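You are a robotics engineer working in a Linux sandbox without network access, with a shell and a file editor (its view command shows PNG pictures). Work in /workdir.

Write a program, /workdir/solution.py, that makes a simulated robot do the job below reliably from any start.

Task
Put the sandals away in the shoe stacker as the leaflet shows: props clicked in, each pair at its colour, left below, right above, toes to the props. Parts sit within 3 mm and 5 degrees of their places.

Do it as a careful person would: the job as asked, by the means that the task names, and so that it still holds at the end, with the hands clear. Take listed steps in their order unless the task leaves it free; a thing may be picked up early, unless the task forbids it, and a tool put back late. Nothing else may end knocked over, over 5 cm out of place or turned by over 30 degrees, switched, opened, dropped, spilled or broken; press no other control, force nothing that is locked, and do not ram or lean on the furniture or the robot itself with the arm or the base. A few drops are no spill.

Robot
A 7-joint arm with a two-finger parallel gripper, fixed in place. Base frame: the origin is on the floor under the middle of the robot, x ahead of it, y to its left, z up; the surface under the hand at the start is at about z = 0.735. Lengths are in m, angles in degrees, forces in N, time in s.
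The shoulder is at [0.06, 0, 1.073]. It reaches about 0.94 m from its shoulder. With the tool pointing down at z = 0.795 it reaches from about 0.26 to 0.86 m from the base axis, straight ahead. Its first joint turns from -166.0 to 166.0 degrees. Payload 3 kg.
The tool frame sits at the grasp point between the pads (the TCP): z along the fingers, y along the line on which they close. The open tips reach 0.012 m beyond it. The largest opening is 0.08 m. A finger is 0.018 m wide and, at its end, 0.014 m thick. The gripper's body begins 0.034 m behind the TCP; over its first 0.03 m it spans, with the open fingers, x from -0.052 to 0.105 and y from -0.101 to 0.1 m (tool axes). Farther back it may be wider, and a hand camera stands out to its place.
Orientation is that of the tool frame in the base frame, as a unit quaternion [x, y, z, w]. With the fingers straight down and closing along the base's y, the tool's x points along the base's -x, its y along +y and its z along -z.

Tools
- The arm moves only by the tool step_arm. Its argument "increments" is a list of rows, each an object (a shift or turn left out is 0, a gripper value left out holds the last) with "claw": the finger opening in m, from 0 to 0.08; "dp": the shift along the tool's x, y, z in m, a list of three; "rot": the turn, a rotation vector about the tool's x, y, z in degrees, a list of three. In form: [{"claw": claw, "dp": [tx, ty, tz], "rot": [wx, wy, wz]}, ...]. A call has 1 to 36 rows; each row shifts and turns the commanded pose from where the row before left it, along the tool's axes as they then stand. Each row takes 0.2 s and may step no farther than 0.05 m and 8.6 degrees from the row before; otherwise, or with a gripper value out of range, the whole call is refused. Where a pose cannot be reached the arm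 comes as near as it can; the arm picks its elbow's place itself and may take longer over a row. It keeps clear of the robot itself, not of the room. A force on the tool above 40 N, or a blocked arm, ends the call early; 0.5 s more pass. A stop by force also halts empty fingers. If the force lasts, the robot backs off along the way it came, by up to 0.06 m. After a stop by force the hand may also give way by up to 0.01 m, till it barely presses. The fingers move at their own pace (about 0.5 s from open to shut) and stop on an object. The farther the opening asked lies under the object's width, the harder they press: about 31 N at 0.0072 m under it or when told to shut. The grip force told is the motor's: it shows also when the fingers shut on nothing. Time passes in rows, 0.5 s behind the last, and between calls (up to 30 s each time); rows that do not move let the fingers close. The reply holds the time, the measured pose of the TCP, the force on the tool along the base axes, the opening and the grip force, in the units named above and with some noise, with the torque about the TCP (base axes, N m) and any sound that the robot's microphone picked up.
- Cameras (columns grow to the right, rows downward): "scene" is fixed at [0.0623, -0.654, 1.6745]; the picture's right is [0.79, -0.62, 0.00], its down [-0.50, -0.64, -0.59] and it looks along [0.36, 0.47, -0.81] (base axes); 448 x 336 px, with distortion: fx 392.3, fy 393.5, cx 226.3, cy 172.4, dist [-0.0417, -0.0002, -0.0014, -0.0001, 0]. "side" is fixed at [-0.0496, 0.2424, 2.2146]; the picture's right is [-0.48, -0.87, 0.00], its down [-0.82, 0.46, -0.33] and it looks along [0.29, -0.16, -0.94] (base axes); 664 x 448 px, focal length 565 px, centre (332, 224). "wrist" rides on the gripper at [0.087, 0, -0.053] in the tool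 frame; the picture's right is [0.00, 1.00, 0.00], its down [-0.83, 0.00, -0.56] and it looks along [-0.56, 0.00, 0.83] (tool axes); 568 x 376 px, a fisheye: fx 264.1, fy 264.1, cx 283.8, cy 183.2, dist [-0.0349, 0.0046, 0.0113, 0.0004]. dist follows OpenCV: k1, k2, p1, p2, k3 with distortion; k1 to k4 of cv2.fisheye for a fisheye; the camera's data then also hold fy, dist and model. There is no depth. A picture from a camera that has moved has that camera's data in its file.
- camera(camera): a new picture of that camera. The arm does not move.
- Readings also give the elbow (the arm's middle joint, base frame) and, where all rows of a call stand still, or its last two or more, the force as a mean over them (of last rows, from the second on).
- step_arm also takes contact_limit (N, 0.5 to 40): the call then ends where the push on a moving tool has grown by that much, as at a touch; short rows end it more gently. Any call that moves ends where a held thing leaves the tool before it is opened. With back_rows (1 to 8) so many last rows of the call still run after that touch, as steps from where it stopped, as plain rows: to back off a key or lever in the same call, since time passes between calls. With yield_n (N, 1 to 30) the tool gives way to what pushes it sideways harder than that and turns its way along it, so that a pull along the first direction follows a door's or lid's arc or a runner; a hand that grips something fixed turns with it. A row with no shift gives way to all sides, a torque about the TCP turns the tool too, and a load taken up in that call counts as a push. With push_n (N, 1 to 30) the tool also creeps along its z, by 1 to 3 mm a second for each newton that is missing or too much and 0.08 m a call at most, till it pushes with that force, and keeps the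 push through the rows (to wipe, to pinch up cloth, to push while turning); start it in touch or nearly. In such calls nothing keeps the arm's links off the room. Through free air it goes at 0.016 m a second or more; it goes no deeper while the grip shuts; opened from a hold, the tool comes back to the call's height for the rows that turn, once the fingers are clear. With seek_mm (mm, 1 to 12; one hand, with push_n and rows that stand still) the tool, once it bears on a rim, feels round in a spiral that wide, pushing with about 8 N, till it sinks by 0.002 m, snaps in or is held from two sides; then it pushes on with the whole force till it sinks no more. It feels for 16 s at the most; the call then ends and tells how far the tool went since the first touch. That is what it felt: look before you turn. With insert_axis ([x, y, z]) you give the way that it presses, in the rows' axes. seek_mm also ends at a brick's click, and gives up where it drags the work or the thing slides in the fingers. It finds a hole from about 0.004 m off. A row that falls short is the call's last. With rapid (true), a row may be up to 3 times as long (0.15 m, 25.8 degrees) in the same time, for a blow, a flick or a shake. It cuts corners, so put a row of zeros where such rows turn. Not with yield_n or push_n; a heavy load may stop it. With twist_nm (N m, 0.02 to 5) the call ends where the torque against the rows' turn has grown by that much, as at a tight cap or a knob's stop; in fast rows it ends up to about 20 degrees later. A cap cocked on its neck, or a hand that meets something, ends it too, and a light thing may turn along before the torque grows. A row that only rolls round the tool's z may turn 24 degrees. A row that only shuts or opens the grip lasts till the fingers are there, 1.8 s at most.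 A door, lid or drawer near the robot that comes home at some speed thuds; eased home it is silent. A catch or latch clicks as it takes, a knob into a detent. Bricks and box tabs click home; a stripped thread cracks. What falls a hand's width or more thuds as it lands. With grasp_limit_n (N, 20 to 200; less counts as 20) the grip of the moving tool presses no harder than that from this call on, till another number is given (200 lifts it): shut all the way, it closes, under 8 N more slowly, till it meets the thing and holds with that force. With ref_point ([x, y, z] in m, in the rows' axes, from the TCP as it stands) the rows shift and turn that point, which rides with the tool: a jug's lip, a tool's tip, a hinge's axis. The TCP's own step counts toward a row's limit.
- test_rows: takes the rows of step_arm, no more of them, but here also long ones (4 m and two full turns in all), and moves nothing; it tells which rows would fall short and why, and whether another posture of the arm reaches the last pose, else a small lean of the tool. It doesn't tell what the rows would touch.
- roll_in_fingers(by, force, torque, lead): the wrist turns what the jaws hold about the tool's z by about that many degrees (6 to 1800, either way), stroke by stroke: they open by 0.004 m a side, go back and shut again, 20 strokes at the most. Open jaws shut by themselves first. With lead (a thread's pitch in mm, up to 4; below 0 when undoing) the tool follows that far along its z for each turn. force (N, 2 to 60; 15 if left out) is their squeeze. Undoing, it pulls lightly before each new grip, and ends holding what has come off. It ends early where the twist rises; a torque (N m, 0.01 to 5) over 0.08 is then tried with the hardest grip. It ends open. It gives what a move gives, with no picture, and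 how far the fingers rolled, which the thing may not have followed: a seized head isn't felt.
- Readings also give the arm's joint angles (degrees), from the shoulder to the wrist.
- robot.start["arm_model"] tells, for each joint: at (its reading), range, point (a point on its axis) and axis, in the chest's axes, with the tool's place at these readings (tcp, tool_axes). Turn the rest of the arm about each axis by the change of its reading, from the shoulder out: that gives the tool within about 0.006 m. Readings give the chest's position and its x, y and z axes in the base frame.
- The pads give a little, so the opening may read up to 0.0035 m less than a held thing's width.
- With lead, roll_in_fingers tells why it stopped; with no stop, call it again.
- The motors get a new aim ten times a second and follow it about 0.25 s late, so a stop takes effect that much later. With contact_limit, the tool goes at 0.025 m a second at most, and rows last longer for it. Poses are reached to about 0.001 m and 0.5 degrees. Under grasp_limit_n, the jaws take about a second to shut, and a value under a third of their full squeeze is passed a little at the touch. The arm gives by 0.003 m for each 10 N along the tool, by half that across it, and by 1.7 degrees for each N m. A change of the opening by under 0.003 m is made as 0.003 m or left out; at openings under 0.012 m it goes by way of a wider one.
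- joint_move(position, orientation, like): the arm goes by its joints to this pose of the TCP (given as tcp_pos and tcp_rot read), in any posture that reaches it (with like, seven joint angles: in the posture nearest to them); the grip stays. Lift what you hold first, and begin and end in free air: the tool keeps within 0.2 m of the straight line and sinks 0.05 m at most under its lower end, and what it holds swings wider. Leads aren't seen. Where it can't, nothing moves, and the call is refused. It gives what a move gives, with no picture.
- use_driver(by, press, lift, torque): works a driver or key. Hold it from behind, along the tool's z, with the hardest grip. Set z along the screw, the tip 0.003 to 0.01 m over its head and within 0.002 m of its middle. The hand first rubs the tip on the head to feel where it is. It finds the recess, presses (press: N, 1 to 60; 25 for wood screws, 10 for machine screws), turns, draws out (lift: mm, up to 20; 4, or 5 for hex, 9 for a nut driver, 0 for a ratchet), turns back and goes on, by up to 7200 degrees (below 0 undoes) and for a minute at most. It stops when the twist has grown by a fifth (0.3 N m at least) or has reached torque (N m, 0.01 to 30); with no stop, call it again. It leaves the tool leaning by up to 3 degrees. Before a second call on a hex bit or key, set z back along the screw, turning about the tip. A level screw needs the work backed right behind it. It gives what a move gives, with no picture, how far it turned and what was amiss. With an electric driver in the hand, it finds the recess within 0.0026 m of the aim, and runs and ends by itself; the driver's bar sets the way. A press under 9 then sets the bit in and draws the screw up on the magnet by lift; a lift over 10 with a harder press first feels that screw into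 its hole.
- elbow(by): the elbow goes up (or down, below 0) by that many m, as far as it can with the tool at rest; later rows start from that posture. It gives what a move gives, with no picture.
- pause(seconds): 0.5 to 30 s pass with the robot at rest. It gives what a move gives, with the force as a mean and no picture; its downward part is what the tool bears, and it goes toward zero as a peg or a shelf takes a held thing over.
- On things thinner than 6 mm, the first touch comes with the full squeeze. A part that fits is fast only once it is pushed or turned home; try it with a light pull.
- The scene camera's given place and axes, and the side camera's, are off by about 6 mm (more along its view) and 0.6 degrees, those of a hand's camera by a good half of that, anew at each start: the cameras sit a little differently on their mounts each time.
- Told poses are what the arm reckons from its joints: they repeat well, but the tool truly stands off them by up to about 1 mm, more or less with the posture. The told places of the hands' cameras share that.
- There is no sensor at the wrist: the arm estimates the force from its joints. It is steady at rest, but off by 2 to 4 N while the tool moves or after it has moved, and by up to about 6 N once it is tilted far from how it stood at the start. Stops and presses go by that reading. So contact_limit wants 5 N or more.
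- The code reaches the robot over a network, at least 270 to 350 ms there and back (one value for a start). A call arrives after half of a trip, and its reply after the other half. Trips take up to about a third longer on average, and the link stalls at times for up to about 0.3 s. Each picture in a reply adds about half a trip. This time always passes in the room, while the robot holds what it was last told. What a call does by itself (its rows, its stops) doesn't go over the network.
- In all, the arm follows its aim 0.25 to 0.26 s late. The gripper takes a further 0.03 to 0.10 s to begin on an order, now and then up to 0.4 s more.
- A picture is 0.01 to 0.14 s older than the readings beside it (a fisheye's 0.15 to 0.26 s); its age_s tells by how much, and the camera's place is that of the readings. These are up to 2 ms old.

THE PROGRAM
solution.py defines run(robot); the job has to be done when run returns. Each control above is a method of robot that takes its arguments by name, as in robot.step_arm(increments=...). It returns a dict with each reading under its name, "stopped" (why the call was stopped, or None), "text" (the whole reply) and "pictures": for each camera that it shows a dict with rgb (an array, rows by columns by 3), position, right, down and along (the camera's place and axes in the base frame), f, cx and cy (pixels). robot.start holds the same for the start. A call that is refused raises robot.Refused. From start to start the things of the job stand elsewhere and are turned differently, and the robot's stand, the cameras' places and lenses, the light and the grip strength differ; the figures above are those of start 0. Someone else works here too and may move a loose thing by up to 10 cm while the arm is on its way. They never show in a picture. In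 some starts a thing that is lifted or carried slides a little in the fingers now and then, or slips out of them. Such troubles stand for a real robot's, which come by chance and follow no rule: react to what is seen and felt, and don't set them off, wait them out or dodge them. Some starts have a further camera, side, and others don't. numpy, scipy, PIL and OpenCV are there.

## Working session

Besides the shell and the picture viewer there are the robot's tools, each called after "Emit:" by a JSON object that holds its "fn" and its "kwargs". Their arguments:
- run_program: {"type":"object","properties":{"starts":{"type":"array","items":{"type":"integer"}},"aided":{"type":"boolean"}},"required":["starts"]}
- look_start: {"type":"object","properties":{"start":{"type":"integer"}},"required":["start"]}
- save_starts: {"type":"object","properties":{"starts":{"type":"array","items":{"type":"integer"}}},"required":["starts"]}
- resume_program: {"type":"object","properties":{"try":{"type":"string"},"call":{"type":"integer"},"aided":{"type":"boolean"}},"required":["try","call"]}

Start 0 reads:
time: 0.0
tcp_pos: [0.497, -0.16, 1.0678]
tcp_rot: [0.0, 1.0, 0.0, -0.001]
ft_force: [0.0, 0.0, 0.0]
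moment: [0.0, 0.0, 0.0]
grip_width: 0.0799
grasp_force: 0.1
joint angles: [11.1, -15.9, -29.7, 134.2, -9.0, 60.0, -13.1]
elbow: [0.0511, -0.0429, 1.3971]
chest position: [-0.0, 0.0002, 1.073]
chest axes: [[1.0, 0.0, 0.0], [0.0, 1.0, 0.0], [0.0, 0.0, 1.0]]
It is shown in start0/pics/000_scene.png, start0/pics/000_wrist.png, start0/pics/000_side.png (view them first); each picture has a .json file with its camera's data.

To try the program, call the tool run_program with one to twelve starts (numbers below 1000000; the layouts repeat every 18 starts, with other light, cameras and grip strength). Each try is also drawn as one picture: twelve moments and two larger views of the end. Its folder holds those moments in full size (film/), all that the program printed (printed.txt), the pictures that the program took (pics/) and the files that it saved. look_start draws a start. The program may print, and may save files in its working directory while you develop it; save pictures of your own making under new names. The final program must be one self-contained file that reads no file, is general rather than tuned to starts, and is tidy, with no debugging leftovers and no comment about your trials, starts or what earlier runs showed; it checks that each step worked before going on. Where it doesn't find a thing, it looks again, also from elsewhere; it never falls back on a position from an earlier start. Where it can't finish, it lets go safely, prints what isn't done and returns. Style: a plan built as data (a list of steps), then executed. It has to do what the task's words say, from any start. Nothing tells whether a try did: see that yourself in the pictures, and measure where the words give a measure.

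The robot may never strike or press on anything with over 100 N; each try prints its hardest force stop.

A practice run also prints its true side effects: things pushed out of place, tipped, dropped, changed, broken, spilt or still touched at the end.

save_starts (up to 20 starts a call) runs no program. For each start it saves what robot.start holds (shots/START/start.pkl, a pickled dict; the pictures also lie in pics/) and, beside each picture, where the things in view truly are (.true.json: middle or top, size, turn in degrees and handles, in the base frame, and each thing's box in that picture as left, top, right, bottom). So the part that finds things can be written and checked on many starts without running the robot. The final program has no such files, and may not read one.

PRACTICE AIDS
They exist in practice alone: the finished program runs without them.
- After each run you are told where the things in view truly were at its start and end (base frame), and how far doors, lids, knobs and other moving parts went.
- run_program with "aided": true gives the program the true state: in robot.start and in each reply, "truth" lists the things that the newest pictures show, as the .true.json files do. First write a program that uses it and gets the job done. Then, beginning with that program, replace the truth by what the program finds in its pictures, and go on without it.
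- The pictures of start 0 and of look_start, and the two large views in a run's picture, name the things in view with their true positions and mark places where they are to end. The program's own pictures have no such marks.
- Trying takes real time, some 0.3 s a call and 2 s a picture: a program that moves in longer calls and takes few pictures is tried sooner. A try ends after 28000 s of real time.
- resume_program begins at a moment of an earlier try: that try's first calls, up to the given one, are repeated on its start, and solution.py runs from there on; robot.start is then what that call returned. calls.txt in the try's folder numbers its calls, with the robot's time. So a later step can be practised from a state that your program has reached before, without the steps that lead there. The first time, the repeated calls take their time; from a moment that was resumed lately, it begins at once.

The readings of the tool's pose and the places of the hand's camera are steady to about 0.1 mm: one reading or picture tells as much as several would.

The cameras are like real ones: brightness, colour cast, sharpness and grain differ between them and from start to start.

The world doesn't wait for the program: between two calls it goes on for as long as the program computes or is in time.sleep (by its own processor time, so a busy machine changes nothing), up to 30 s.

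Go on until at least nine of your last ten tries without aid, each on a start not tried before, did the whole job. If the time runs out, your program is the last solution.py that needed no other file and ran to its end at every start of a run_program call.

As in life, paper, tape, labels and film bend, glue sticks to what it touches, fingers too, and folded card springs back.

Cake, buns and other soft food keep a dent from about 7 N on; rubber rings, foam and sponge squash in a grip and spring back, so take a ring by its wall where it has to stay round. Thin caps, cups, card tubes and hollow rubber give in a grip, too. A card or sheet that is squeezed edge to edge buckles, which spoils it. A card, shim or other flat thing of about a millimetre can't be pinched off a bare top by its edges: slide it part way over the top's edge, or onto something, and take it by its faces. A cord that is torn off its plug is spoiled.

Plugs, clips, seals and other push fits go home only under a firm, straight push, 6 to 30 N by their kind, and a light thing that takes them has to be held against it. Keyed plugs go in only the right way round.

```bash
cd /workdir; ls -laR . | head -60; nproc; python3 -c "import cv2, scipy, numpy; print(cv2.__version__, scipy.__version__, numpy.__version__)"; for f in start0/pics/*.json; do echo $f; cat $f; echo; done
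```

```text
.:
total 16
drwxr-xr-x  4 agent agent 4096 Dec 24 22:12 .
drwxr-xr-x 22 root  root  4096 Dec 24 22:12 ..
drwxr-xr-x  2 agent agent 4096 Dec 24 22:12 pics
drwxr-xr-x  3 agent agent 4096 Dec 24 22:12 start0

./pics:
total 8
drwxr-xr-x 2 agent agent 4096 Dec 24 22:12 .
drwxr-xr-x 4 agent agent 4096 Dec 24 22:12 ..

./start0:
total 12
drwxr-xr-x 3 agent agent 4096 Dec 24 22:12 .
drwxr-xr-x 4 agent agent 4096 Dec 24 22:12 ..
drwxr-xr-x 2 agent agent 4096 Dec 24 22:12 pics

./start0/pics:
total 1048
drwxr-xr-x 2 agent agent   4096 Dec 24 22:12 .
drwxr-xr-x 3 agent agent   4096 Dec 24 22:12 ..
-rw-r--r-- 1 agent agent    277 Jan  1  1970 000_scene.json
-rw-r--r-- 1 agent agent 251983 Jan  1  1970 000_scene.png
-rw-r--r-- 1 agent agent    199 Jan  1  1970 000_side.json
-rw-r--r-- 1 agent agent 463232 Jan  1  1970 000_side.png
-rw-r--r-- 1 agent agent    273 Jan  1  1970 000_wrist.json
-rw-r--r-- 1 agent agent 327760 Jan  1  1970 000_wrist.png
2
4.12.0 1.16.1 2.3.5
start0/pics/000_scene.json
{"position": [0.0623, -0.654, 1.6745], "right": [0.7876, -0.6162, 0.0], "down": [-0.4967, -0.635, -0.5916], "along": [0.3645, 0.466, -0.8062], "f": 392.3, "cx": 226.3, "cy": 172.4, "fy": 393.5, "dist": [-0.0417, -0.0002, -0.0014, -0.0001, 0], "model": "radial", "age_s": 0.048}
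start0/pics/000_side.json
{"position": [-0.0496, 0.2424, 2.2146], "right": [-0.4848, -0.8746, 0.0], "down": [-0.8245, 0.457, -0.3338], "along": [0.2919, -0.1618, -0.9427], "f": 565.0, "cx": 332.0, "cy": 224.0, "age_s": 0.023}
start0/pics/000_wrist.json
{"position": [0.4115, -0.1606, 1.1222], "right": [-0.0019, 1.0, -0.0001], "down": [0.8275, 0.0017, 0.5616], "along": [0.5616, 0.0011, -0.8275], "f": 264.1, "cx": 283.8, "cy": 183.2, "fy": 264.1, "dist": [-0.0349, 0.0046, 0.0113, 0.0004], "model": "fisheye", "age_s": 0.196}
```

View /workdir/start0/pics/000_scene.png

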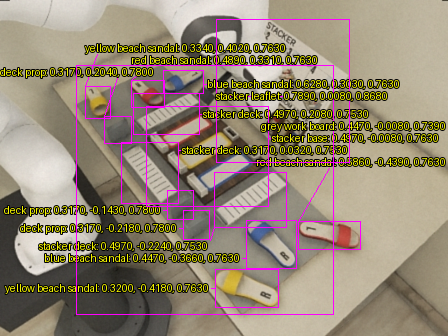

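View /workdir/start0/pics/000_wrist.png

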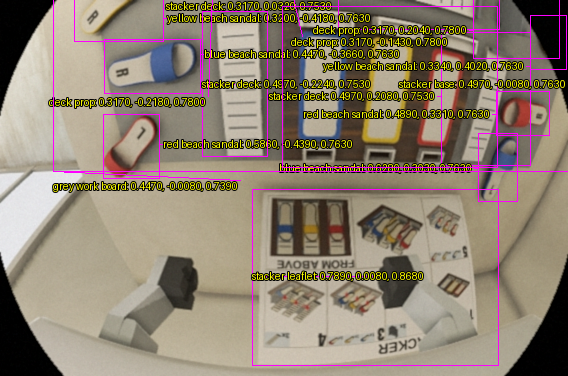

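View /workdir/start0/pics/000_side.png

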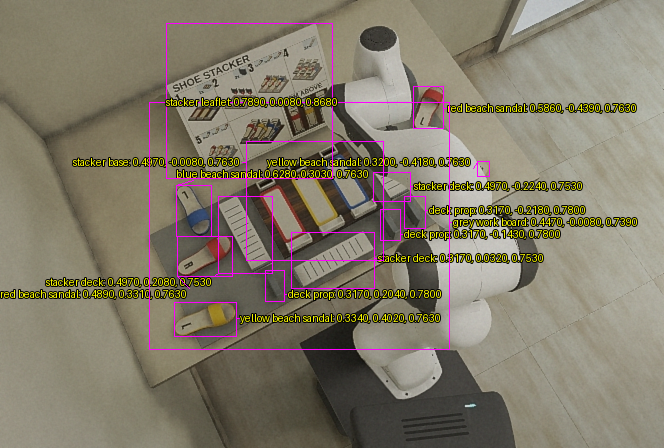

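Emit:
{"fn": "save_starts", "kwargs": {"starts": [0,1,2,3,4,5,6,7,8,9,10,11,12,13,14,15,16,17]}}

```text
shots/0: start.pkl, pics/000_scene.true.json, pics/000_wrist.true.json, pics/000_side.true.json
shots/1: start.pkl, pics/000_scene.true.json, pics/000_wrist.true.json, pics/000_side.true.json
shots/2: start.pkl, pics/000_scene.true.json, pics/000_wrist.true.json, pics/000_side.true.json
shots/3: start.pkl, pics/000_scene.true.json, pics/000_wrist.true.json, pics/000_side.true.json
shots/4: start.pkl, pics/000_scene.true.json, pics/000_wrist.true.json, pics/000_side.true.json
shots/5: start.pkl, pics/000_scene.true.json, pics/000_wrist.true.json, pics/000_side.true.json
shots/6: start.pkl, pics/000_scene.true.json, pics/000_wrist.true.json, pics/000_side.true.json
shots/7: start.pkl, pics/000_scene.true.json, pics/000_wrist.true.json, pics/000_side.true.json
shots/8: start.pkl, pics/000_scene.true.json, pics/000_wrist.true.json, pics/000_side.true.json
shots/9: start.pkl, pics/000_scene.true.json, pics/000_wrist.true.json, pics/000_side.true.json
shots/10: start.pkl, pics/000_scene.true.json, pics/000_wrist.true.json, pics/000_side.true.json
shots/11: start.pkl, pics/000_scene.true.json, pics/000_wrist.true.json, pics/000_side.true.json
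shots/12: start.pkl, pics/000_scene.true.json, pics/000_wrist.true.json, pics/000_side.true.json
shots/13: start.pkl, pics/000_scene.true.json, pics/000_wrist.true.json, pics/000_side.true.json
shots/14: start.pkl, pics/000_scene.true.json, pics/000_wrist.true.json, pics/000_side.true.json
shots/15: start.pkl, pics/000_scene.true.json, pics/000_wrist.true.json, pics/000_side.true.json
shots/16: start.pkl, pics/000_scene.true.json, pics/000_wrist.true.json, pics/000_side.true.json
shots/17: start.pkl, pics/000_scene.true.json, pics/000_wrist.true.json, pics/000_side.true.json
```

```bash
cd /workdir; ls -la shots/0 shots/0/pics; cat shots/0/pics/000_side.true.json; echo; python3 -c "
import pickle
d=pickle.load(open('shots/0/start.pkl','rb'))
for k,v in d.items():
    if k=='pictures':
        for c,p in v.items(): print(c,{a:(b if a!='rgb' else b.shape) for a,b in p.items()})
    else: print(k,':',v)
"
```

```text
shots/0:
total 1956
drwxr-xr-x  3 agent agent    4096 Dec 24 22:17 .
drwxr-xr-x 20 agent agent    4096 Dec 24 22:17 ..
drwxr-xr-x  2 agent agent    4096 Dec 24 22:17 pics
-rw-r--r--  1 agent agent 1987965 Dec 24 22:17 start.pkl

shots/0/pics:
total 1020
drwxr-xr-x 2 agent agent   4096 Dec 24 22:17 .
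drwxr-xr-x 3 agent agent   4096 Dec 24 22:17 ..
-rw-r--r-- 1 agent agent    277 Jan  1  1970 000_scene.json
-rw-r--r-- 1 agent agent 233475 Jan  1  1970 000_scene.png
-rw-r--r-- 1 agent agent   2633 Jan  1  1970 000_scene.true.json
-rw-r--r-- 1 agent agent    199 Jan  1  1970 000_side.json
-rw-r--r-- 1 agent agent 459366 Jan  1  1970 000_side.png
-rw-r--r-- 1 agent agent   2611 Jan  1  1970 000_side.true.json
-rw-r--r-- 1 agent agent    273 Jan  1  1970 000_wrist.json
-rw-r--r-- 1 agent agent 307833 Jan  1  1970 000_wrist.png
-rw-r--r-- 1 agent agent   2627 Jan  1  1970 000_wrist.true.json
{"time_s": 0.0, "things": [{"name": "red beach sandal", "centre": [0.586, -0.439, 0.763], "size": [0.16, 0.059, 0.04], "yaw": -51.0, "tilt": 0, "foot_top_z": [0.743, 0.783], "box": [413, 86, 443, 128]}, {"name": "stacker deck", "centre": [0.497, 0.208, 0.753], "size": [0.058, 0.222, 0.021], "yaw": -90.0, "tilt": 0, "foot_top_z": [0.743, 0.764], "box": [218, 196, 272, 273]}, {"name": "red beach sandal", "centre": [0.489, 0.331, 0.763], "size": [0.16, 0.059, 0.04], "yaw": -87.0, "tilt": 0, "foot_top_z": [0.743, 0.783], "box": [177, 236, 232, 276]}, {"name": "yellow beach sandal", "centre": [0.334, 0.402, 0.763], "size": [0.16, 0.059, 0.04], "yaw": -98.0, "tilt": 0, "foot_top_z": [0.743, 0.783], "box": [174, 302, 236, 336]}, {"name": "stacker deck", "centre": [0.317, 0.032, 0.753], "size": [0.058, 0.222, 0.021], "yaw": 180.0, "tilt": 0, "foot_top_z": [0.743, 0.764], "box": [291, 232, 374, 288]}, {"name": "yellow beach sandal", "centre": [0.32, -0.418, 0.763], "size": [0.16, 0.059, 0.04], "yaw": 118.0, "tilt": 0, "foot_top_z": [0.743, 0.783], "box": [477, 161, 489, 176]}, {"name": "blue beach sandal", "centre": [0.628, 0.303, 0.763], "size": [0.16, 0.059, 0.04], "yaw": -178.0, "tilt": 0, "foot_top_z":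 [0.743, 0.783], "box": [176, 185, 211, 236]}, {"name": "stacker deck", "centre": [0.497, -0.224, 0.753], "size": [0.058, 0.222, 0.021], "yaw": -90.0, "tilt": 0, "foot_top_z": [0.743, 0.764], "box": [373, 172, 410, 201]}, {"name": "blue beach sandal", "centre": [0.447, -0.366, 0.763], "size": [0.16, 0.059, 0.04], "yaw": 91.0, "tilt": 0, "foot_top_z": [0.743, 0.783]}, {"name": "deck prop", "centre": [0.317, 0.204, 0.78], "size": [0.07, 0.016, 0.075], "yaw": 0.0, "tilt": 0, "foot_top_z": [0.743, 0.818], "box": [265, 270, 284, 301]}, {"name": "deck prop", "centre": [0.317, -0.143, 0.78], "size": [0.07, 0.016, 0.075], "yaw": 0.0, "tilt": 0, "foot_top_z": [0.743, 0.818], "box": [380, 209, 400, 240]}, {"name": "deck prop", "centre": [0.317, -0.218, 0.78], "size": [0.07, 0.016, 0.075], "yaw": 0.0, "tilt": 0, "foot_top_z": [0.743, 0.818], "box": [404, 196, 425, 228]}, {"name": "stacker base", "centre": [0.497, -0.008, 0.763], "size": [0.31, 0.235, 0.041], "yaw": -90.0, "tilt": 0, "foot_top_z": [0.743, 0.784], "box": [246, 141, 383, 260]}, {"name": "grey work board", "centre": [0.447, -0.008, 0.739], "size": [0.9, 0.35, 0.008], "yaw": -90.0, "tilt": 0, "foot_top_z": [0.735, 0.743], "box": [149, 102, 449, 349]}, {"name": "stacker leaflet", "centre": [0.789, 0.008, 0.868], "size": [0.42, 0.193, 0.265], "yaw": -92.0, "tilt": 0, "foot_top_z": [0.735, 1.0], "box": [166, 23, 332, 178]}]}
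stopped : None
text : time: 0.0
tcp_pos: [0.497, -0.16, 1.0678]
tcp_rot: [0.0, 1.0, 0.0, -0.001]
ft_force: [0.0, 0.0, 0.0]
moment: [0.0, 0.0, 0.0]
grip_width: 0.0799
grasp_force: 0.1
joint angles: [11.1, -15.9, -29.7, 134.2, -9.0, 60.0, -13.1]
elbow: [0.0511, -0.0429, 1.3971]
chest position: [-0.0, 0.0002, 1.073]
chest axes: [[1.0, 0.0, 0.0], [0.0, 1.0, 0.0], [0.0, 0.0, 1.0]]
time : 0.0
tcp_pos : [0.497, -0.16, 1.0678]
tcp_rot : [0.0, 1.0, 0.0, -0.001]
ft_force : [0.0, 0.0, 0.0]
moment : [0.0, 0.0, 0.0]
grip_width : 0.0799
grasp_force : 0.1
joint angles : [11.1, -15.9, -29.7, 134.2, -9.0, 60.0, -13.1]
elbow : [0.0511, -0.0429, 1.3971]
chest position : [-0.0, 0.0002, 1.073]
chest axes : [[1.0, 0.0, 0.0], [0.0, 1.0, 0.0], [0.0, 0.0, 1.0]]
scene {'position': array([ 0.0623, -0.654 ,  1.6745]), 'right': array([ 0.7876, -0.6162,  0.    ]), 'down': array([-0.4967, -0.635 , -0.5916]), 'along': array([ 0.3645,  0.466 , -0.8062]), 'f': 392.3, 'cx': 226.3, 'cy': 172.4, 'fy': 393.5, 'dist': array([-0.0417, -0.0002, -0.0014, -0.0001,  0.    ]), 'model': 'radial', 'age_s': 0.048, 'rgb': (336, 448, 3)}
wrist {'position': array([ 0.4115, -0.1606,  1.1222]), 'right': array([-1.9e-03,  1.0e+00, -1.0e-04]), 'down': array([0.8275, 0.0017, 0.5616]), 'along': array([ 0.5616,  0.0011, -0.8275]), 'f': 264.1, 'cx': 283.8, 'cy': 183.2, 'fy': 264.1, 'dist': array([-0.0349,  0.0046,  0.0113,  0.0004]), 'model': 'fisheye', 'age_s': 0.196, 'rgb': (376, 568, 3)}
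side {'position': array([-0.0496,  0.2424,  2.2146]), 'right': array([-0.4848, -0.8746,  0.    ]), 'down': array([-0.8245,  0.457 , -0.3338]), 'along': array([ 0.2919, -0.1618, -0.9427]), 'f': 565.0, 'cx': 332.0, 'cy': 224.0, 'age_s': 0.023, 'rgb': (448, 664, 3)}
arm_model : {'at': [11.15, -15.85, -29.65, 134.21, -9.01, 60.03, -13.06], 'range': [[-164.0, 164.0], [-99.0, 99.0], [-164.0, 164.0], [6.0, 174.0], [-164.0, 164.0], [-33.0, 179.0], [-209.0, 119.0]], 'point': [[0.06, 0.0, 0.0], [0.06, 0.0, 0.0], [-0.0247, -0.0167, 0.304], [0.0509, -0.0434, 0.3236], [0.4115, -0.1401, 0.2019], [0.4115, -0.1401, 0.2019], [0.4971, -0.16, 0.0948]], 'axis': [[0.0, 0.0, 1.0], [-0.1933, 0.9811, 0.0], [-0.268, -0.0528, 0.962], [0.2989, 0.9447, 0.1351], [0.8434, -0.1953, -0.5006], [0.2253, 0.9743, -0.0004], [-0.0013, -0.0001, -1.0]], 'slides': [False, False, False, False, False, False, False], 'tcp': [0.497, -0.16, -0.0052], 'tool_axes': [[-1.0, -0.0006, 0.0013], [-0.0006, 1.0, -0.0001], [-0.0013, -0.0001, -1.0]]}
```

```bash
cd /workdir; mkdir -p v; python3 -c "
import cv2
for c in ['scene','wrist','side']:
    im=cv2.imread(f'shots/0/pics/000_{c}.png')
    cv2.imwrite(f'v/s0_{c}.png',cv2.resize(im,None,fx=2.5,fy=2.5,interpolation=cv2.INTER_CUBIC))
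"
python3 - <<E
import json,glob,pickle
for s in range(18):
    d=pickle.load(open(f'shots/{s}/start.pkl','rb'))
    print('==',s,d['tcp_pos'],d['tcp_rot'],list(d['pictures']),d['chest position'],[ (c,p['rgb'].shape,round(p['f']),p.get('model')) for c,p in d['pictures'].items()])
    T={}
    for f in glob.glob(f'shots/{s}/pics/*.true.json'):
        for t in json.load(open(f))['things']:
            T[(t['name'],tuple(t['centre']))]=t
    for k in sorted(T): t=T[k]; print('   ',t['name'],t['centre'],t['size'],t['yaw'],t['tilt'])
E
```

```text
== 0 [0.497, -0.16, 1.0678] [0.0, 1.0, 0.0, -0.001] ['scene', 'wrist', 'side'] [-0.0, 0.0002, 1.073] [('scene', (336, 448, 3), 392, 'radial'), ('wrist', (376, 568, 3), 264, 'fisheye'), ('side', (448, 664, 3), 565, None)]
    blue beach sandal [0.447, -0.366, 0.763] [0.16, 0.059, 0.04] 91.0 0
    blue beach sandal [0.628, 0.303, 0.763] [0.16, 0.059, 0.04] -178.0 0
    deck prop [0.317, -0.218, 0.78] [0.07, 0.016, 0.075] 0.0 0
    deck prop [0.317, -0.143, 0.78] [0.07, 0.016, 0.075] 0.0 0
    deck prop [0.317, 0.204, 0.78] [0.07, 0.016, 0.075] 0.0 0
    grey work board [0.447, -0.008, 0.739] [0.9, 0.35, 0.008] -90.0 0
    red beach sandal [0.489, 0.331, 0.763] [0.16, 0.059, 0.04] -87.0 0
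    red beach sandal [0.586, -0.439, 0.763] [0.16, 0.059, 0.04] -51.0 0
    stacker base [0.497, -0.008, 0.763] [0.31, 0.235, 0.041] -90.0 0
    stacker deck [0.317, 0.032, 0.753] [0.058, 0.222, 0.021] 180.0 0
    stacker deck [0.497, -0.224, 0.753] [0.058, 0.222, 0.021] -90.0 0
    stacker deck [0.497, 0.208, 0.753] [0.058, 0.222, 0.021] -90.0 0
    stacker leaflet [0.789, 0.008, 0.868] [0.42, 0.193, 0.265] -92.0 0
    yellow beach sandal [0.32, -0.418, 0.763] [0.16, 0.059, 0.04] 118.0 0
    yellow beach sandal [0.334, 0.402, 0.763] [0.16, 0.059, 0.04] -98.0 0
== 1 [0.4197, 0.3055, 1.0437] [0.0, 1.0, 0.0, 0.0] ['scene', 'wrist', 'side'] [0.0002, -0.0, 1.073] [('scene', (336, 448, 3), 434, 'radial'), ('wrist', (376, 568, 3), 264, 'fisheye'), ('side', (448, 664, 3), 615, None)]
    blue beach sandal [0.22, 0.709, 0.763] [0.16, 0.059, 0.04] -126.0 0
    blue beach sandal [0.575, 0.128, 0.763] [0.16, 0.059, 0.04] 136.0 0
    deck prop [0.08, 0.439, 0.78] [0.07, 0.016, 0.075] 45.0 0
    deck prop [0.325, 0.194, 0.78] [0.07, 0.016, 0.075] 45.0 0
    deck prop [0.378, 0.141, 0.78] [0.07, 0.016, 0.075] 45.0 0
    grey work board [0.322, 0.381, 0.739] [0.9, 0.35, 0.008] -45.0 0
    red beach sandal [0.025, 0.684, 0.763] [0.16, 0.059, 0.04] 120.0 0
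    red beach sandal [0.715, 0.174, 0.763] [0.16, 0.059, 0.04] -51.0 0
    stacker base [0.357, 0.416, 0.763] [0.31, 0.235, 0.041] -45.0 0
    stacker deck [0.202, 0.317, 0.753] [0.058, 0.222, 0.021] -135.0 0
    stacker deck [0.204, 0.569, 0.753] [0.058, 0.222, 0.021] -45.0 0
    stacker deck [0.51, 0.264, 0.753] [0.058, 0.222, 0.021] -45.0 0
    stacker leaflet [0.521, 0.61, 0.868] [0.42, 0.193, 0.265] -43.0 0
    yellow beach sandal [-0.013, 0.553, 0.763] [0.16, 0.059, 0.04] -47.0 0
    yellow beach sandal [0.493, 0.046, 0.763] [0.16, 0.059, 0.04] 133.0 0
== 2 [0.4564, -0.0558, 1.0324] [0.001, 1.0, 0.0, 0.0] ['scene', 'wrist', 'side'] [-0.0, 0.0002, 1.0728] [('scene', (336, 448, 3), 419, 'radial'), ('wrist', (376, 568, 3), 264, 'fisheye'), ('side', (448, 664, 3), 615, None)]
    blue beach sandal [0.447, -0.366, 0.763] [0.16, 0.059, 0.04] 91.0 0
    blue beach sandal [0.562, 0.35, 0.763] [0.16, 0.059, 0.04] -88.0 0
    deck prop [0.317, -0.218, 0.78] [0.07, 0.016, 0.075] 0.0 0
    deck prop [0.317, -0.143, 0.78] [0.07, 0.016, 0.075] 0.0 0
    deck prop [0.317, 0.204, 0.78] [0.07, 0.016, 0.075] 0.0 0
    grey work board [0.447, -0.008, 0.739] [0.9, 0.35, 0.008] -90.0 0
    red beach sandal [0.447, 0.425, 0.763] [0.16, 0.059, 0.04] 117.0 0
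    red beach sandal [0.594, -0.42, 0.763] [0.16, 0.059, 0.04] -84.0 0
    stacker base [0.497, -0.008, 0.763] [0.31, 0.235, 0.041] -90.0 0
    stacker deck [0.317, 0.032, 0.753] [0.058, 0.222, 0.021] 180.0 0
    stacker deck [0.497, -0.224, 0.753] [0.058, 0.222, 0.021] -90.0 0
    stacker deck [0.497, 0.208, 0.753] [0.058, 0.222, 0.021] -90.0 0
    stacker leaflet [0.74, 0.02, 0.868] [0.42, 0.193, 0.265] -92.0 0
    yellow beach sandal [0.29, 0.342, 0.763] [0.16, 0.059, 0.04] -78.0 0
    yellow beach sandal [0.323, -0.385, 0.763] [0.16, 0.059, 0.04] 65.0 0
== 3 [0.3564, 0.3291, 1.0784] [0.0, 1.0, 0.0, 0.0] ['scene', 'wrist', 'side'] [0.0001, -0.0001, 1.073] [('scene', (336, 448, 3), 384, 'radial'), ('wrist', (376, 568, 3), 264, 'fisheye'), ('side', (448, 664, 3), 615, None)]
    blue beach sandal [0.185, 0.751, 0.763] [0.16, 0.059, 0.04] -43.0 0
    blue beach sandal [0.61, 0.163, 0.763] [0.16, 0.059, 0.04] 136.0 0
    deck prop [0.115, 0.474, 0.78] [0.07, 0.016, 0.075] 45.0 0
    deck prop [0.361, 0.229, 0.78] [0.07, 0.016, 0.075] 45.0 0
    deck prop [0.414, 0.176, 0.78] [0.07, 0.016, 0.075] 45.0 0
    grey work board [0.357, 0.416, 0.739] [0.9, 0.35, 0.008] -45.0 0
    red beach sandal [0.078, 0.688, 0.763] [0.16, 0.059, 0.04] 132.0 0
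    red beach sandal [0.714, 0.282, 0.763] [0.16, 0.059, 0.04] -166.0 0
    stacker base [0.392, 0.452, 0.763] [0.31, 0.235, 0.041] -45.0 0
    stacker deck [0.237, 0.353, 0.753] [0.058, 0.222, 0.021] -135.0 0
    stacker deck [0.24, 0.605, 0.753] [0.058, 0.222, 0.021] -45.0 0
    stacker deck [0.545, 0.299, 0.753] [0.058, 0.222, 0.021] -45.0 0
    stacker leaflet [0.57, 0.616, 0.868] [0.42, 0.193, 0.265] -45.0 0
    yellow beach sandal [0.011, 0.563, 0.763] [0.16, 0.059, 0.04] -74.0 0
    yellow beach sandal [0.535, 0.088, 0.763] [0.16, 0.059, 0.04] 129.0 0
== 4 [0.4015, 0.3311, 1.0118] [0.0, 1.0, 0.0, -0.001] ['scene', 'wrist', 'side'] [0.0, 0.0001, 1.0729] [('scene', (336, 448, 3), 338, 'radial'), ('wrist', (376, 568, 3), 264, 'fisheye'), ('side', (448, 664, 3), 615, None)]
    blue beach sandal [0.22, 0.786, 0.763] [0.16, 0.059, 0.04] -43.0 0
    blue beach sandal [0.645, 0.199, 0.763] [0.16, 0.059, 0.04] 136.0 0
    deck prop [0.151, 0.51, 0.78] [0.07, 0.016, 0.075] 45.0 0
    deck prop [0.396, 0.264, 0.78] [0.07, 0.016, 0.075] 45.0 0
    deck prop [0.449, 0.211, 0.78] [0.07, 0.016, 0.075] 45.0 0
    grey work board [0.392, 0.452, 0.739] [0.9, 0.35, 0.008] -45.0 0
    red beach sandal [0.139, 0.705, 0.763] [0.16, 0.059, 0.04] -42.0 0
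    red beach sandal [0.732, 0.302, 0.763] [0.16, 0.059, 0.04] -136.0 0
    stacker base [0.428, 0.487, 0.763] [0.31, 0.235, 0.041] -45.0 0
    stacker deck [0.272, 0.388, 0.753] [0.058, 0.222, 0.021] -135.0 0
    stacker deck [0.275, 0.64, 0.753] [0.058, 0.222, 0.021] -45.0 0
    stacker deck [0.581, 0.334, 0.753] [0.058, 0.222, 0.021] -45.0 0
    yellow beach sandal [-0.013, 0.672, 0.763] [0.16, 0.059, 0.04] -1.0 0
    yellow beach sandal [0.608, 0.078, 0.763] [0.16, 0.059, 0.04] 158.0 0
== 5 [0.2233, 0.3795, 1.0112] [0.001, 1.0, 0.001, 0.0] ['scene', 'wrist', 'side'] [0.0002, 0.0, 1.0731] [('scene', (336, 448, 3), 434, 'radial'), ('wrist', (376, 568, 3), 264, 'fisheye'), ('side', (448, 664, 3), 438, None)]
    blue beach sandal [0.497, -0.316, 0.763] [0.16, 0.059, 0.04] 91.0 0
    blue beach sandal [0.627, 0.381, 0.763] [0.16, 0.059, 0.04] 90.0 0
    deck prop [0.367, -0.168, 0.78] [0.07, 0.016, 0.075] 0.0 0
    deck prop [0.367, -0.093, 0.78] [0.07, 0.016, 0.075] 0.0 0
    deck prop [0.367, 0.254, 0.78] [0.07, 0.016, 0.075] 0.0 0
    red beach sandal [0.486, 0.37, 0.763] [0.16, 0.059, 0.04] 32.0 0
    red beach sandal [0.62, -0.324, 0.763] [0.16, 0.059, 0.04] -99.0 0
    stacker deck [0.366, 0.098, 0.753] [0.058, 0.222, 0.021] 5.0 0
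    stacker deck [0.547, -0.174, 0.753] [0.058, 0.222, 0.021] -90.0 0
    stacker deck [0.547, 0.258, 0.753] [0.058, 0.222, 0.021] -90.0 0
    yellow beach sandal [0.34, 0.462, 0.763] [0.16, 0.059, 0.04] 96.0 0
    yellow beach sandal [0.398, -0.35, 0.763] [0.16, 0.059, 0.04] 82.0 0
== 6 [0.4116, 0.3189, 1.0335] [-0.001, 1.0, 0.0, 0.0] ['scene', 'wrist', 'side'] [-0.0, -0.0001, 1.073] [('scene', (336, 448, 3), 319, 'radial'), ('wrist', (376, 568, 3), 264, 'fisheye'), ('side', (448, 664, 3), 615, None)]
    blue beach sandal [0.497, -0.266, 0.763] [0.16, 0.059, 0.04] 91.0 0
    blue beach sandal [0.612, 0.45, 0.763] [0.16, 0.059, 0.04] -88.0 0
    deck prop [0.367, -0.118, 0.78] [0.07, 0.016, 0.075] 0.0 0
    deck prop [0.367, -0.043, 0.78] [0.07, 0.016, 0.075] 0.0 0
    deck prop [0.367, 0.304, 0.78] [0.07, 0.016, 0.075] 0.0 0
    grey work board [0.497, 0.092, 0.739] [0.9, 0.35, 0.008] -90.0 0
    red beach sandal [0.515, 0.503, 0.763] [0.16, 0.059, 0.04] -88.0 0
    red beach sandal [0.612, -0.342, 0.763] [0.16, 0.059, 0.04] 57.0 0
    stacker base [0.547, 0.092, 0.763] [0.31, 0.235, 0.041] -90.0 0
    stacker deck [0.367, 0.132, 0.753] [0.058, 0.222, 0.021] -180.0 0
    stacker deck [0.547, -0.124, 0.753] [0.058, 0.222, 0.021] -90.0 0
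    stacker deck [0.547, 0.308, 0.753] [0.058, 0.222, 0.021] -90.0 0
    yellow beach sandal [0.364, -0.303, 0.763] [0.16, 0.059, 0.04] -144.0 0
    yellow beach sandal [0.369, 0.432, 0.763] [0.16, 0.059, 0.04] 85.0 0
== 7 [0.4527, 0.0622, 1.0413] [-0.001, 1.0, 0.0, 0.001] ['scene', 'wrist', 'side'] [0.0, 0.0001, 1.073] [('scene', (336, 448, 3), 333, 'radial'), ('wrist', (376, 568, 3), 264, 'fisheye'), ('side', (448, 664, 3), 615, None)]
    blue beach sandal [0.497, -0.266, 0.763] [0.16, 0.059, 0.04] 91.0 0
    blue beach sandal [0.612, 0.45, 0.763] [0.16, 0.059, 0.04] -88.0 0
    deck prop [0.367, -0.118, 0.78] [0.07, 0.016, 0.075] 0.0 0
    deck prop [0.367, -0.043, 0.78] [0.07, 0.016, 0.075] 0.0 0
    deck prop [0.367, 0.304, 0.78] [0.07, 0.016, 0.075] 0.0 0
    grey work board [0.497, 0.092, 0.739] [0.9, 0.35, 0.008] -90.0 0
    red beach sandal [0.503, 0.527, 0.763] [0.16, 0.059, 0.04] 101.0 0
    red beach sandal [0.612, -0.266, 0.763] [0.16, 0.059, 0.04] 94.0 0
    stacker base [0.547, 0.092, 0.763] [0.31, 0.235, 0.041] -90.0 0
    stacker deck [0.371, 0.158, 0.753] [0.058, 0.222, 0.021] -7.0 0
    stacker deck [0.547, -0.124, 0.753] [0.058, 0.222, 0.021] -90.0 0
    stacker deck [0.547, 0.308, 0.753] [0.058, 0.222, 0.021] -90.0 0
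    stacker leaflet [0.834, 0.057, 0.868] [0.42, 0.193, 0.265] -90.0 0
    yellow beach sandal [0.382, -0.266, 0.763] [0.16, 0.059, 0.04] 88.0 0
    yellow beach sandal [0.39, 0.533, 0.763] [0.16, 0.059, 0.04] 81.0 0
== 8 [0.2596, 0.42, 1.0091] [0.0, 1.0, -0.001, 0.0] ['scene', 'wrist', 'side'] [-0.0, 0.0001, 1.073] [('scene', (336, 448, 3), 345, 'radial'), ('wrist', (376, 568, 3), 264, 'fisheye'), ('side', (448, 664, 3), 615, None)]
    blue beach sandal [0.256, 0.821, 0.763] [0.16, 0.059, 0.04] -43.0 0
    blue beach sandal [0.703, 0.221, 0.763] [0.16, 0.059, 0.04] 117.0 0
    deck prop [0.186, 0.545, 0.78] [0.07, 0.016, 0.075] 45.0 0
    deck prop [0.431, 0.3, 0.78] [0.07, 0.016, 0.075] 45.0 0
    deck prop [0.484, 0.247, 0.78] [0.07, 0.016, 0.075] 45.0 0
    grey work board [0.428, 0.487, 0.739] [0.9, 0.35, 0.008] -45.0 0
    red beach sandal [0.175, 0.741, 0.763] [0.16, 0.059, 0.04] -42.0 0
    red beach sandal [0.762, 0.316, 0.763] [0.16, 0.059, 0.04] 139.0 0
    stacker base [0.463, 0.523, 0.763] [0.31, 0.235, 0.041] -45.0 0
    stacker deck [0.308, 0.424, 0.753] [0.058, 0.222, 0.021] -135.0 0
    stacker deck [0.31, 0.675, 0.753] [0.058, 0.222, 0.021] -45.0 0
    stacker deck [0.616, 0.37, 0.753] [0.058, 0.222, 0.021] -45.0 0
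    yellow beach sandal [0.056, 0.663, 0.763] [0.16, 0.059, 0.04] 108.0 0
    yellow beach sandal [0.617, 0.126, 0.763] [0.16, 0.059, 0.04] -44.0 0
== 9 [0.0775, 0.3864, 1.005] [-0.001, 1.0, 0.001, 0.001] ['scene', 'wrist', 'side'] [-0.0, -0.0002, 1.0729] [('scene', (336, 448, 3), 434, 'radial'), ('wrist', (376, 568, 3), 264, 'fisheye'), ('side', (448, 664, 3), 545, None)]
    blue beach sandal [0.185, 0.751, 0.763] [0.16, 0.059, 0.04] -43.0 0
    blue beach sandal [0.619, 0.188, 0.763] [0.16, 0.059, 0.04] 136.0 0
    deck prop [0.115, 0.474, 0.78] [0.07, 0.016, 0.075] 45.0 0
    deck prop [0.361, 0.229, 0.78] [0.07, 0.016, 0.075] 45.0 0
    deck prop [0.414, 0.176, 0.78] [0.07, 0.016, 0.075] 45.0 0
    grey work board [0.357, 0.416, 0.739] [0.9, 0.35, 0.008] -45.0 0
    red beach sandal [0.104, 0.67, 0.763] [0.16, 0.059, 0.04] -42.0 0
    red beach sandal [0.685, 0.253, 0.763] [0.16, 0.059, 0.04] 136.0 0
    stacker base [0.392, 0.452, 0.763] [0.31, 0.235, 0.041] -45.0 0
    stacker deck [0.219, 0.366, 0.753] [0.058, 0.222, 0.021] 44.0 0
    stacker deck [0.24, 0.605, 0.753] [0.058, 0.222, 0.021] -45.0 0
    stacker deck [0.545, 0.299, 0.753] [0.058, 0.222, 0.021] -45.0 0
    yellow beach sandal [-0.008, 0.627, 0.763] [0.16, 0.059, 0.04] 114.0 0
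    yellow beach sandal [0.569, 0.088, 0.763] [0.16, 0.059, 0.04] -49.0 0
== 10 [0.5183, 0.211, 0.9958] [0.0, 1.0, 0.0, 0.0] ['scene', 'wrist', 'side'] [0.0002, 0.0, 1.0729] [('scene', (336, 448, 3), 379, 'radial'), ('wrist', (376, 568, 3), 264, 'fisheye'), ('side', (448, 664, 3), 440, None)]
    blue beach sandal [0.222, 0.845, 0.759] [0.16, 0.059, 0.04] -23.0 5
    blue beach sandal [0.575, 0.199, 0.763] [0.16, 0.059, 0.04] 136.0 0
    deck prop [0.08, 0.51, 0.78] [0.07, 0.016, 0.075] 45.0 0
    deck prop [0.325, 0.264, 0.78] [0.07, 0.016, 0.075] 45.0 0
    deck prop [0.378, 0.211, 0.78] [0.07, 0.016, 0.075] 45.0 0
    grey work board [0.322, 0.452, 0.739] [0.9, 0.35, 0.008] -45.0 0
    red beach sandal [0.069, 0.705, 0.763] [0.16, 0.059, 0.04] -42.0 0
    red beach sandal [0.666, 0.248, 0.763] [0.16, 0.059, 0.04] 130.0 0
    stacker base [0.357, 0.487, 0.763] [0.31, 0.235, 0.041] -45.0 0
    stacker deck [0.202, 0.388, 0.753] [0.058, 0.222, 0.021] -135.0 0
    stacker deck [0.204, 0.64, 0.753] [0.058, 0.222, 0.021] -45.0 0
    stacker deck [0.51, 0.334, 0.753] [0.058, 0.222, 0.021] -45.0 0
    stacker leaflet [0.598, 0.612, 0.868] [0.42, 0.193, 0.265] -41.0 0
    yellow beach sandal [-0.013, 0.623, 0.763] [0.16, 0.059, 0.04] -47.0 0
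    yellow beach sandal [0.559, 0.098, 0.763] [0.16, 0.059, 0.04] -41.0 0
== 11 [0.4694, -0.0883, 1.0242] [0.0, 1.0, 0.0, 0.0] ['scene', 'wrist', 'side'] [-0.0001, 0.0001, 1.0729] [('scene', (336, 448, 3), 280, 'radial'), ('wrist', (376, 568, 3), 264, 'fisheye'), ('side', (448, 664, 3), 615, None)]
    blue beach sandal [0.497, -0.316, 0.763] [0.16, 0.059, 0.04] 91.0 0
    blue beach sandal [0.735, 0.381, 0.759] [0.16, 0.059, 0.04] 155.0 4
    deck prop [0.367, -0.168, 0.78] [0.07, 0.016, 0.075] 0.0 0
    deck prop [0.367, -0.093, 0.78] [0.07, 0.016, 0.075] 0.0 0
    deck prop [0.367, 0.254, 0.78] [0.07, 0.016, 0.075] 0.0 0
    grey work board [0.497, 0.042, 0.739] [0.9, 0.35, 0.008] -90.0 0
    red beach sandal [0.497, 0.4, 0.763] [0.16, 0.059, 0.04] -87.0 0
    red beach sandal [0.645, -0.393, 0.763] [0.16, 0.059, 0.04] -175.0 0
    stacker base [0.547, 0.042, 0.763] [0.31, 0.235, 0.041] -90.0 0
    stacker deck [0.367, 0.082, 0.753] [0.058, 0.222, 0.021] -180.0 0
    stacker deck [0.547, -0.174, 0.753] [0.058, 0.222, 0.021] -90.0 0
    stacker deck [0.547, 0.258, 0.753] [0.058, 0.222, 0.021] -90.0 0
    stacker leaflet [0.837, 0.052, 0.868] [0.42, 0.193, 0.265] -103.0 0
    yellow beach sandal [0.362, -0.326, 0.763] [0.16, 0.059, 0.04] 89.0 0
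    yellow beach sandal [0.366, 0.429, 0.763] [0.16, 0.059, 0.04] -48.0 0
== 12 [0.4076, 0.2646, 1.0167] [0.0, 1.0, 0.0, 0.001] ['scene', 'wrist', 'side'] [-0.0001, -0.0002, 1.0731] [('scene', (336, 448, 3), 434, 'radial'), ('wrist', (376, 568, 3), 264, 'fisheye'), ('side', (448, 664, 3), 592, None)]
    blue beach sandal [0.185, 0.821, 0.763] [0.16, 0.059, 0.04] -43.0 0
    blue beach sandal [0.61, 0.234, 0.763] [0.16, 0.059, 0.04] 136.0 0
    deck prop [0.115, 0.545, 0.78] [0.07, 0.016, 0.075] 45.0 0
    deck prop [0.361, 0.3, 0.78] [0.07, 0.016, 0.075] 45.0 0
    deck prop [0.414, 0.247, 0.78] [0.07, 0.016, 0.075] 45.0 0
    grey work board [0.357, 0.487, 0.739] [0.9, 0.35, 0.008] -45.0 0
    red beach sandal [0.104, 0.741, 0.763] [0.16, 0.059, 0.04] -42.0 0
    red beach sandal [0.723, 0.338, 0.763] [0.16, 0.059, 0.04] -167.0 0
    stacker base [0.392, 0.523, 0.763] [0.31, 0.235, 0.041] -45.0 0
    stacker deck [0.237, 0.424, 0.753] [0.058, 0.222, 0.021] -135.0 0
    stacker deck [0.24, 0.675, 0.753] [0.058, 0.222, 0.021] -45.0 0
    stacker deck [0.545, 0.37, 0.753] [0.058, 0.222, 0.021] -45.0 0
    yellow beach sandal [0.022, 0.659, 0.763] [0.16, 0.059, 0.04] -47.0 0
    yellow beach sandal [0.529, 0.153, 0.763] [0.16, 0.059, 0.04] 133.0 0
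== 13 [0.4191, 0.1616, 1.0414] [0.0, 1.0, 0.0, 0.0] ['scene', 'wrist', 'side'] [-0.0001, 0.0002, 1.073] [('scene', (336, 448, 3), 339, 'radial'), ('wrist', (376, 568, 3), 264, 'fisheye'), ('side', (448, 664, 3), 397, None)]
    blue beach sandal [0.185, 0.751, 0.763] [0.16, 0.059, 0.04] -43.0 0
    blue beach sandal [0.61, 0.163, 0.763] [0.16, 0.059, 0.04] 136.0 0
    deck prop [0.115, 0.474, 0.78] [0.07, 0.016, 0.075] 45.0 0
    deck prop [0.361, 0.229, 0.78] [0.07, 0.016, 0.075] 45.0 0
    deck prop [0.414, 0.176, 0.78] [0.07, 0.016, 0.075] 45.0 0
    grey work board [0.357, 0.416, 0.739] [0.9, 0.35, 0.008] -45.0 0
    red beach sandal [0.104, 0.67, 0.763] [0.16, 0.059, 0.04] -42.0 0
    red beach sandal [0.692, 0.287, 0.763] [0.16, 0.059, 0.04] 10.0 0
    stacker base [0.392, 0.452, 0.763] [0.31, 0.235, 0.041] -45.0 0
    stacker deck [0.237, 0.353, 0.753] [0.058, 0.222, 0.021] -135.0 0
    stacker deck [0.24, 0.605, 0.753] [0.058, 0.222, 0.021] -45.0 0
    stacker deck [0.545, 0.299, 0.753] [0.058, 0.222, 0.021] -45.0 0
    yellow beach sandal [-0.003, 0.615, 0.763] [0.16, 0.059, 0.04] 134.0 0
    yellow beach sandal [0.529, 0.082, 0.763] [0.16, 0.059, 0.04] 133.0 0
== 14 [0.4424, 0.2506, 1.0131] [0.0, 1.0, 0.0, -0.001] ['scene', 'wrist', 'side'] [-0.0, 0.0001, 1.073] [('scene', (336, 448, 3), 380, 'radial'), ('wrist', (376, 568, 3), 264, 'fisheye'), ('side', (448, 664, 3), 615, None)]
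    blue beach sandal [0.256, 0.812, 0.763] [0.16, 0.059, 0.04] -136.0 0
    blue beach sandal [0.61, 0.234, 0.763] [0.16, 0.059, 0.04] 136.0 0
    deck prop [0.115, 0.545, 0.78] [0.07, 0.016, 0.075] 45.0 0
    deck prop [0.361, 0.3, 0.78] [0.07, 0.016, 0.075] 45.0 0
    deck prop [0.414, 0.247, 0.78] [0.07, 0.016, 0.075] 45.0 0
    grey work board [0.357, 0.487, 0.739] [0.9, 0.35, 0.008] -45.0 0
    red beach sandal [0.104, 0.741, 0.763] [0.16, 0.059, 0.04] -42.0 0
    red beach sandal [0.692, 0.316, 0.763] [0.16, 0.059, 0.04] 139.0 0
    stacker base [0.392, 0.523, 0.763] [0.31, 0.235, 0.041] -45.0 0
    stacker deck [0.237, 0.424, 0.753] [0.058, 0.222, 0.021] -135.0 0
    stacker deck [0.24, 0.675, 0.753] [0.058, 0.222, 0.021] -45.0 0
    stacker deck [0.545, 0.37, 0.753] [0.058, 0.222, 0.021] -45.0 0
    yellow beach sandal [0.054, 0.635, 0.763] [0.16, 0.059, 0.04] 137.0 0
    yellow beach sandal [0.529, 0.153, 0.763] [0.16, 0.059, 0.04] 133.0 0
== 15 [0.3769, 0.414, 1.0499] [0.0, 1.0, 0.001, 0.001] ['scene', 'wrist', 'side'] [-0.0001, -0.0001, 1.0729] [('scene', (336, 448, 3), 358, 'radial'), ('wrist', (376, 568, 3), 264, 'fisheye'), ('side', (448, 664, 3), 615, None)]
    blue beach sandal [0.561, -0.339, 0.763] [0.16, 0.059, 0.04] -92.0 0
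    blue beach sandal [0.808, 0.436, 0.76] [0.16, 0.059, 0.04] -45.0 5
    deck prop [0.467, -0.118, 0.78] [0.07, 0.016, 0.075] 0.0 0
    deck prop [0.467, -0.043, 0.78] [0.07, 0.016, 0.075] 0.0 0
    deck prop [0.467, 0.304, 0.78] [0.07, 0.016, 0.075] 0.0 0
    red beach sandal [0.603, 0.438, 0.763] [0.16, 0.059, 0.04] 122.0 0
    red beach sandal [0.712, -0.266, 0.763] [0.16, 0.059, 0.04] 94.0 0
    stacker deck [0.467, 0.132, 0.753] [0.058, 0.222, 0.021] 180.0 0
    stacker deck [0.647, -0.124, 0.753] [0.058, 0.222, 0.021] -90.0 0
    stacker deck [0.647, 0.308, 0.753] [0.058, 0.222, 0.021] -90.0 0
    yellow beach sandal [0.482, -0.266, 0.763] [0.16, 0.059, 0.04] 88.0 0
    yellow beach sandal [0.482, 0.45, 0.763] [0.16, 0.059, 0.04] -92.0 0
== 16 [0.2978, 0.3444, 0.9845] [-0.001, 1.0, 0.0, 0.0] ['scene', 'wrist', 'side'] [-0.0, -0.0, 1.0731] [('scene', (336, 448, 3), 356, 'radial'), ('wrist', (376, 568, 3), 264, 'fisheye'), ('side', (448, 664, 3), 615, None)]
    blue beach sandal [0.268, 0.675, 0.763] [0.16, 0.059, 0.04] -77.0 0
    blue beach sandal [0.645, 0.057, 0.763] [0.16, 0.059, 0.04] 136.0 0
    deck prop [0.151, 0.368, 0.78] [0.07, 0.016, 0.075] 45.0 0
    deck prop [0.396, 0.123, 0.78] [0.07, 0.016, 0.075] 45.0 0
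    deck prop [0.449, 0.07, 0.78] [0.07, 0.016, 0.075] 45.0 0
    grey work board [0.392, 0.31, 0.739] [0.9, 0.35, 0.008] -45.0 0
    red beach sandal [0.163, 0.589, 0.763] [0.16, 0.059, 0.04] 147.0 0
    red beach sandal [0.793, 0.084, 0.763] [0.16, 0.059, 0.04] 92.0 0
    stacker base [0.428, 0.346, 0.763] [0.31, 0.235, 0.041] -45.0 0
    stacker deck [0.272, 0.247, 0.753] [0.058, 0.222, 0.021] -135.0 0
    stacker deck [0.275, 0.499, 0.753] [0.058, 0.222, 0.021] -45.0 0
    stacker deck [0.581, 0.193, 0.753] [0.058, 0.222, 0.021] -45.0 0
    stacker leaflet [0.618, 0.564, 0.868] [0.42, 0.193, 0.265] -51.0 0
    yellow beach sandal [0.024, 0.557, 0.763] [0.16, 0.059, 0.04] -40.0 0
    yellow beach sandal [0.564, -0.024, 0.763] [0.16, 0.059, 0.04] 133.0 0
== 17 [0.4035, 0.1023, 1.0391] [0.0, 1.0, 0.0, 0.0] ['scene', 'wrist', 'side'] [0.0001, -0.0, 1.0731] [('scene', (336, 448, 3), 300, 'radial'), ('wrist', (376, 568, 3), 264, 'fisheye'), ('side', (448, 664, 3), 615, None)]
    blue beach sandal [0.299, 0.773, 0.76] [0.16, 0.059, 0.04] -168.0 4
    blue beach sandal [0.645, 0.128, 0.763] [0.16, 0.059, 0.04] 136.0 0
    deck prop [0.151, 0.439, 0.78] [0.07, 0.016, 0.075] 45.0 0
    deck prop [0.396, 0.194, 0.78] [0.07, 0.016, 0.075] 45.0 0
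    deck prop [0.449, 0.141, 0.78] [0.07, 0.016, 0.075] 45.0 0
    grey work board [0.392, 0.381, 0.739] [0.9, 0.35, 0.008] -45.0 0
    red beach sandal [0.151, 0.647, 0.763] [0.16, 0.059, 0.04] -96.0 0
    red beach sandal [0.78, 0.165, 0.763] [0.16, 0.059, 0.04] 123.0 0
    stacker base [0.428, 0.416, 0.763] [0.31, 0.235, 0.041] -45.0 0
    stacker deck [0.272, 0.317, 0.753] [0.058, 0.222, 0.021] -135.0 0
    stacker deck [0.275, 0.569, 0.753] [0.058, 0.222, 0.021] -45.0 0
    stacker deck [0.581, 0.264, 0.753] [0.058, 0.222, 0.021] -45.0 0
    yellow beach sandal [0.012, 0.57, 0.763] [0.16, 0.059, 0.04] -23.0 0
    yellow beach sandal [0.564, 0.024, 0.763] [0.16, 0.059, 0.04] 168.0 0
```

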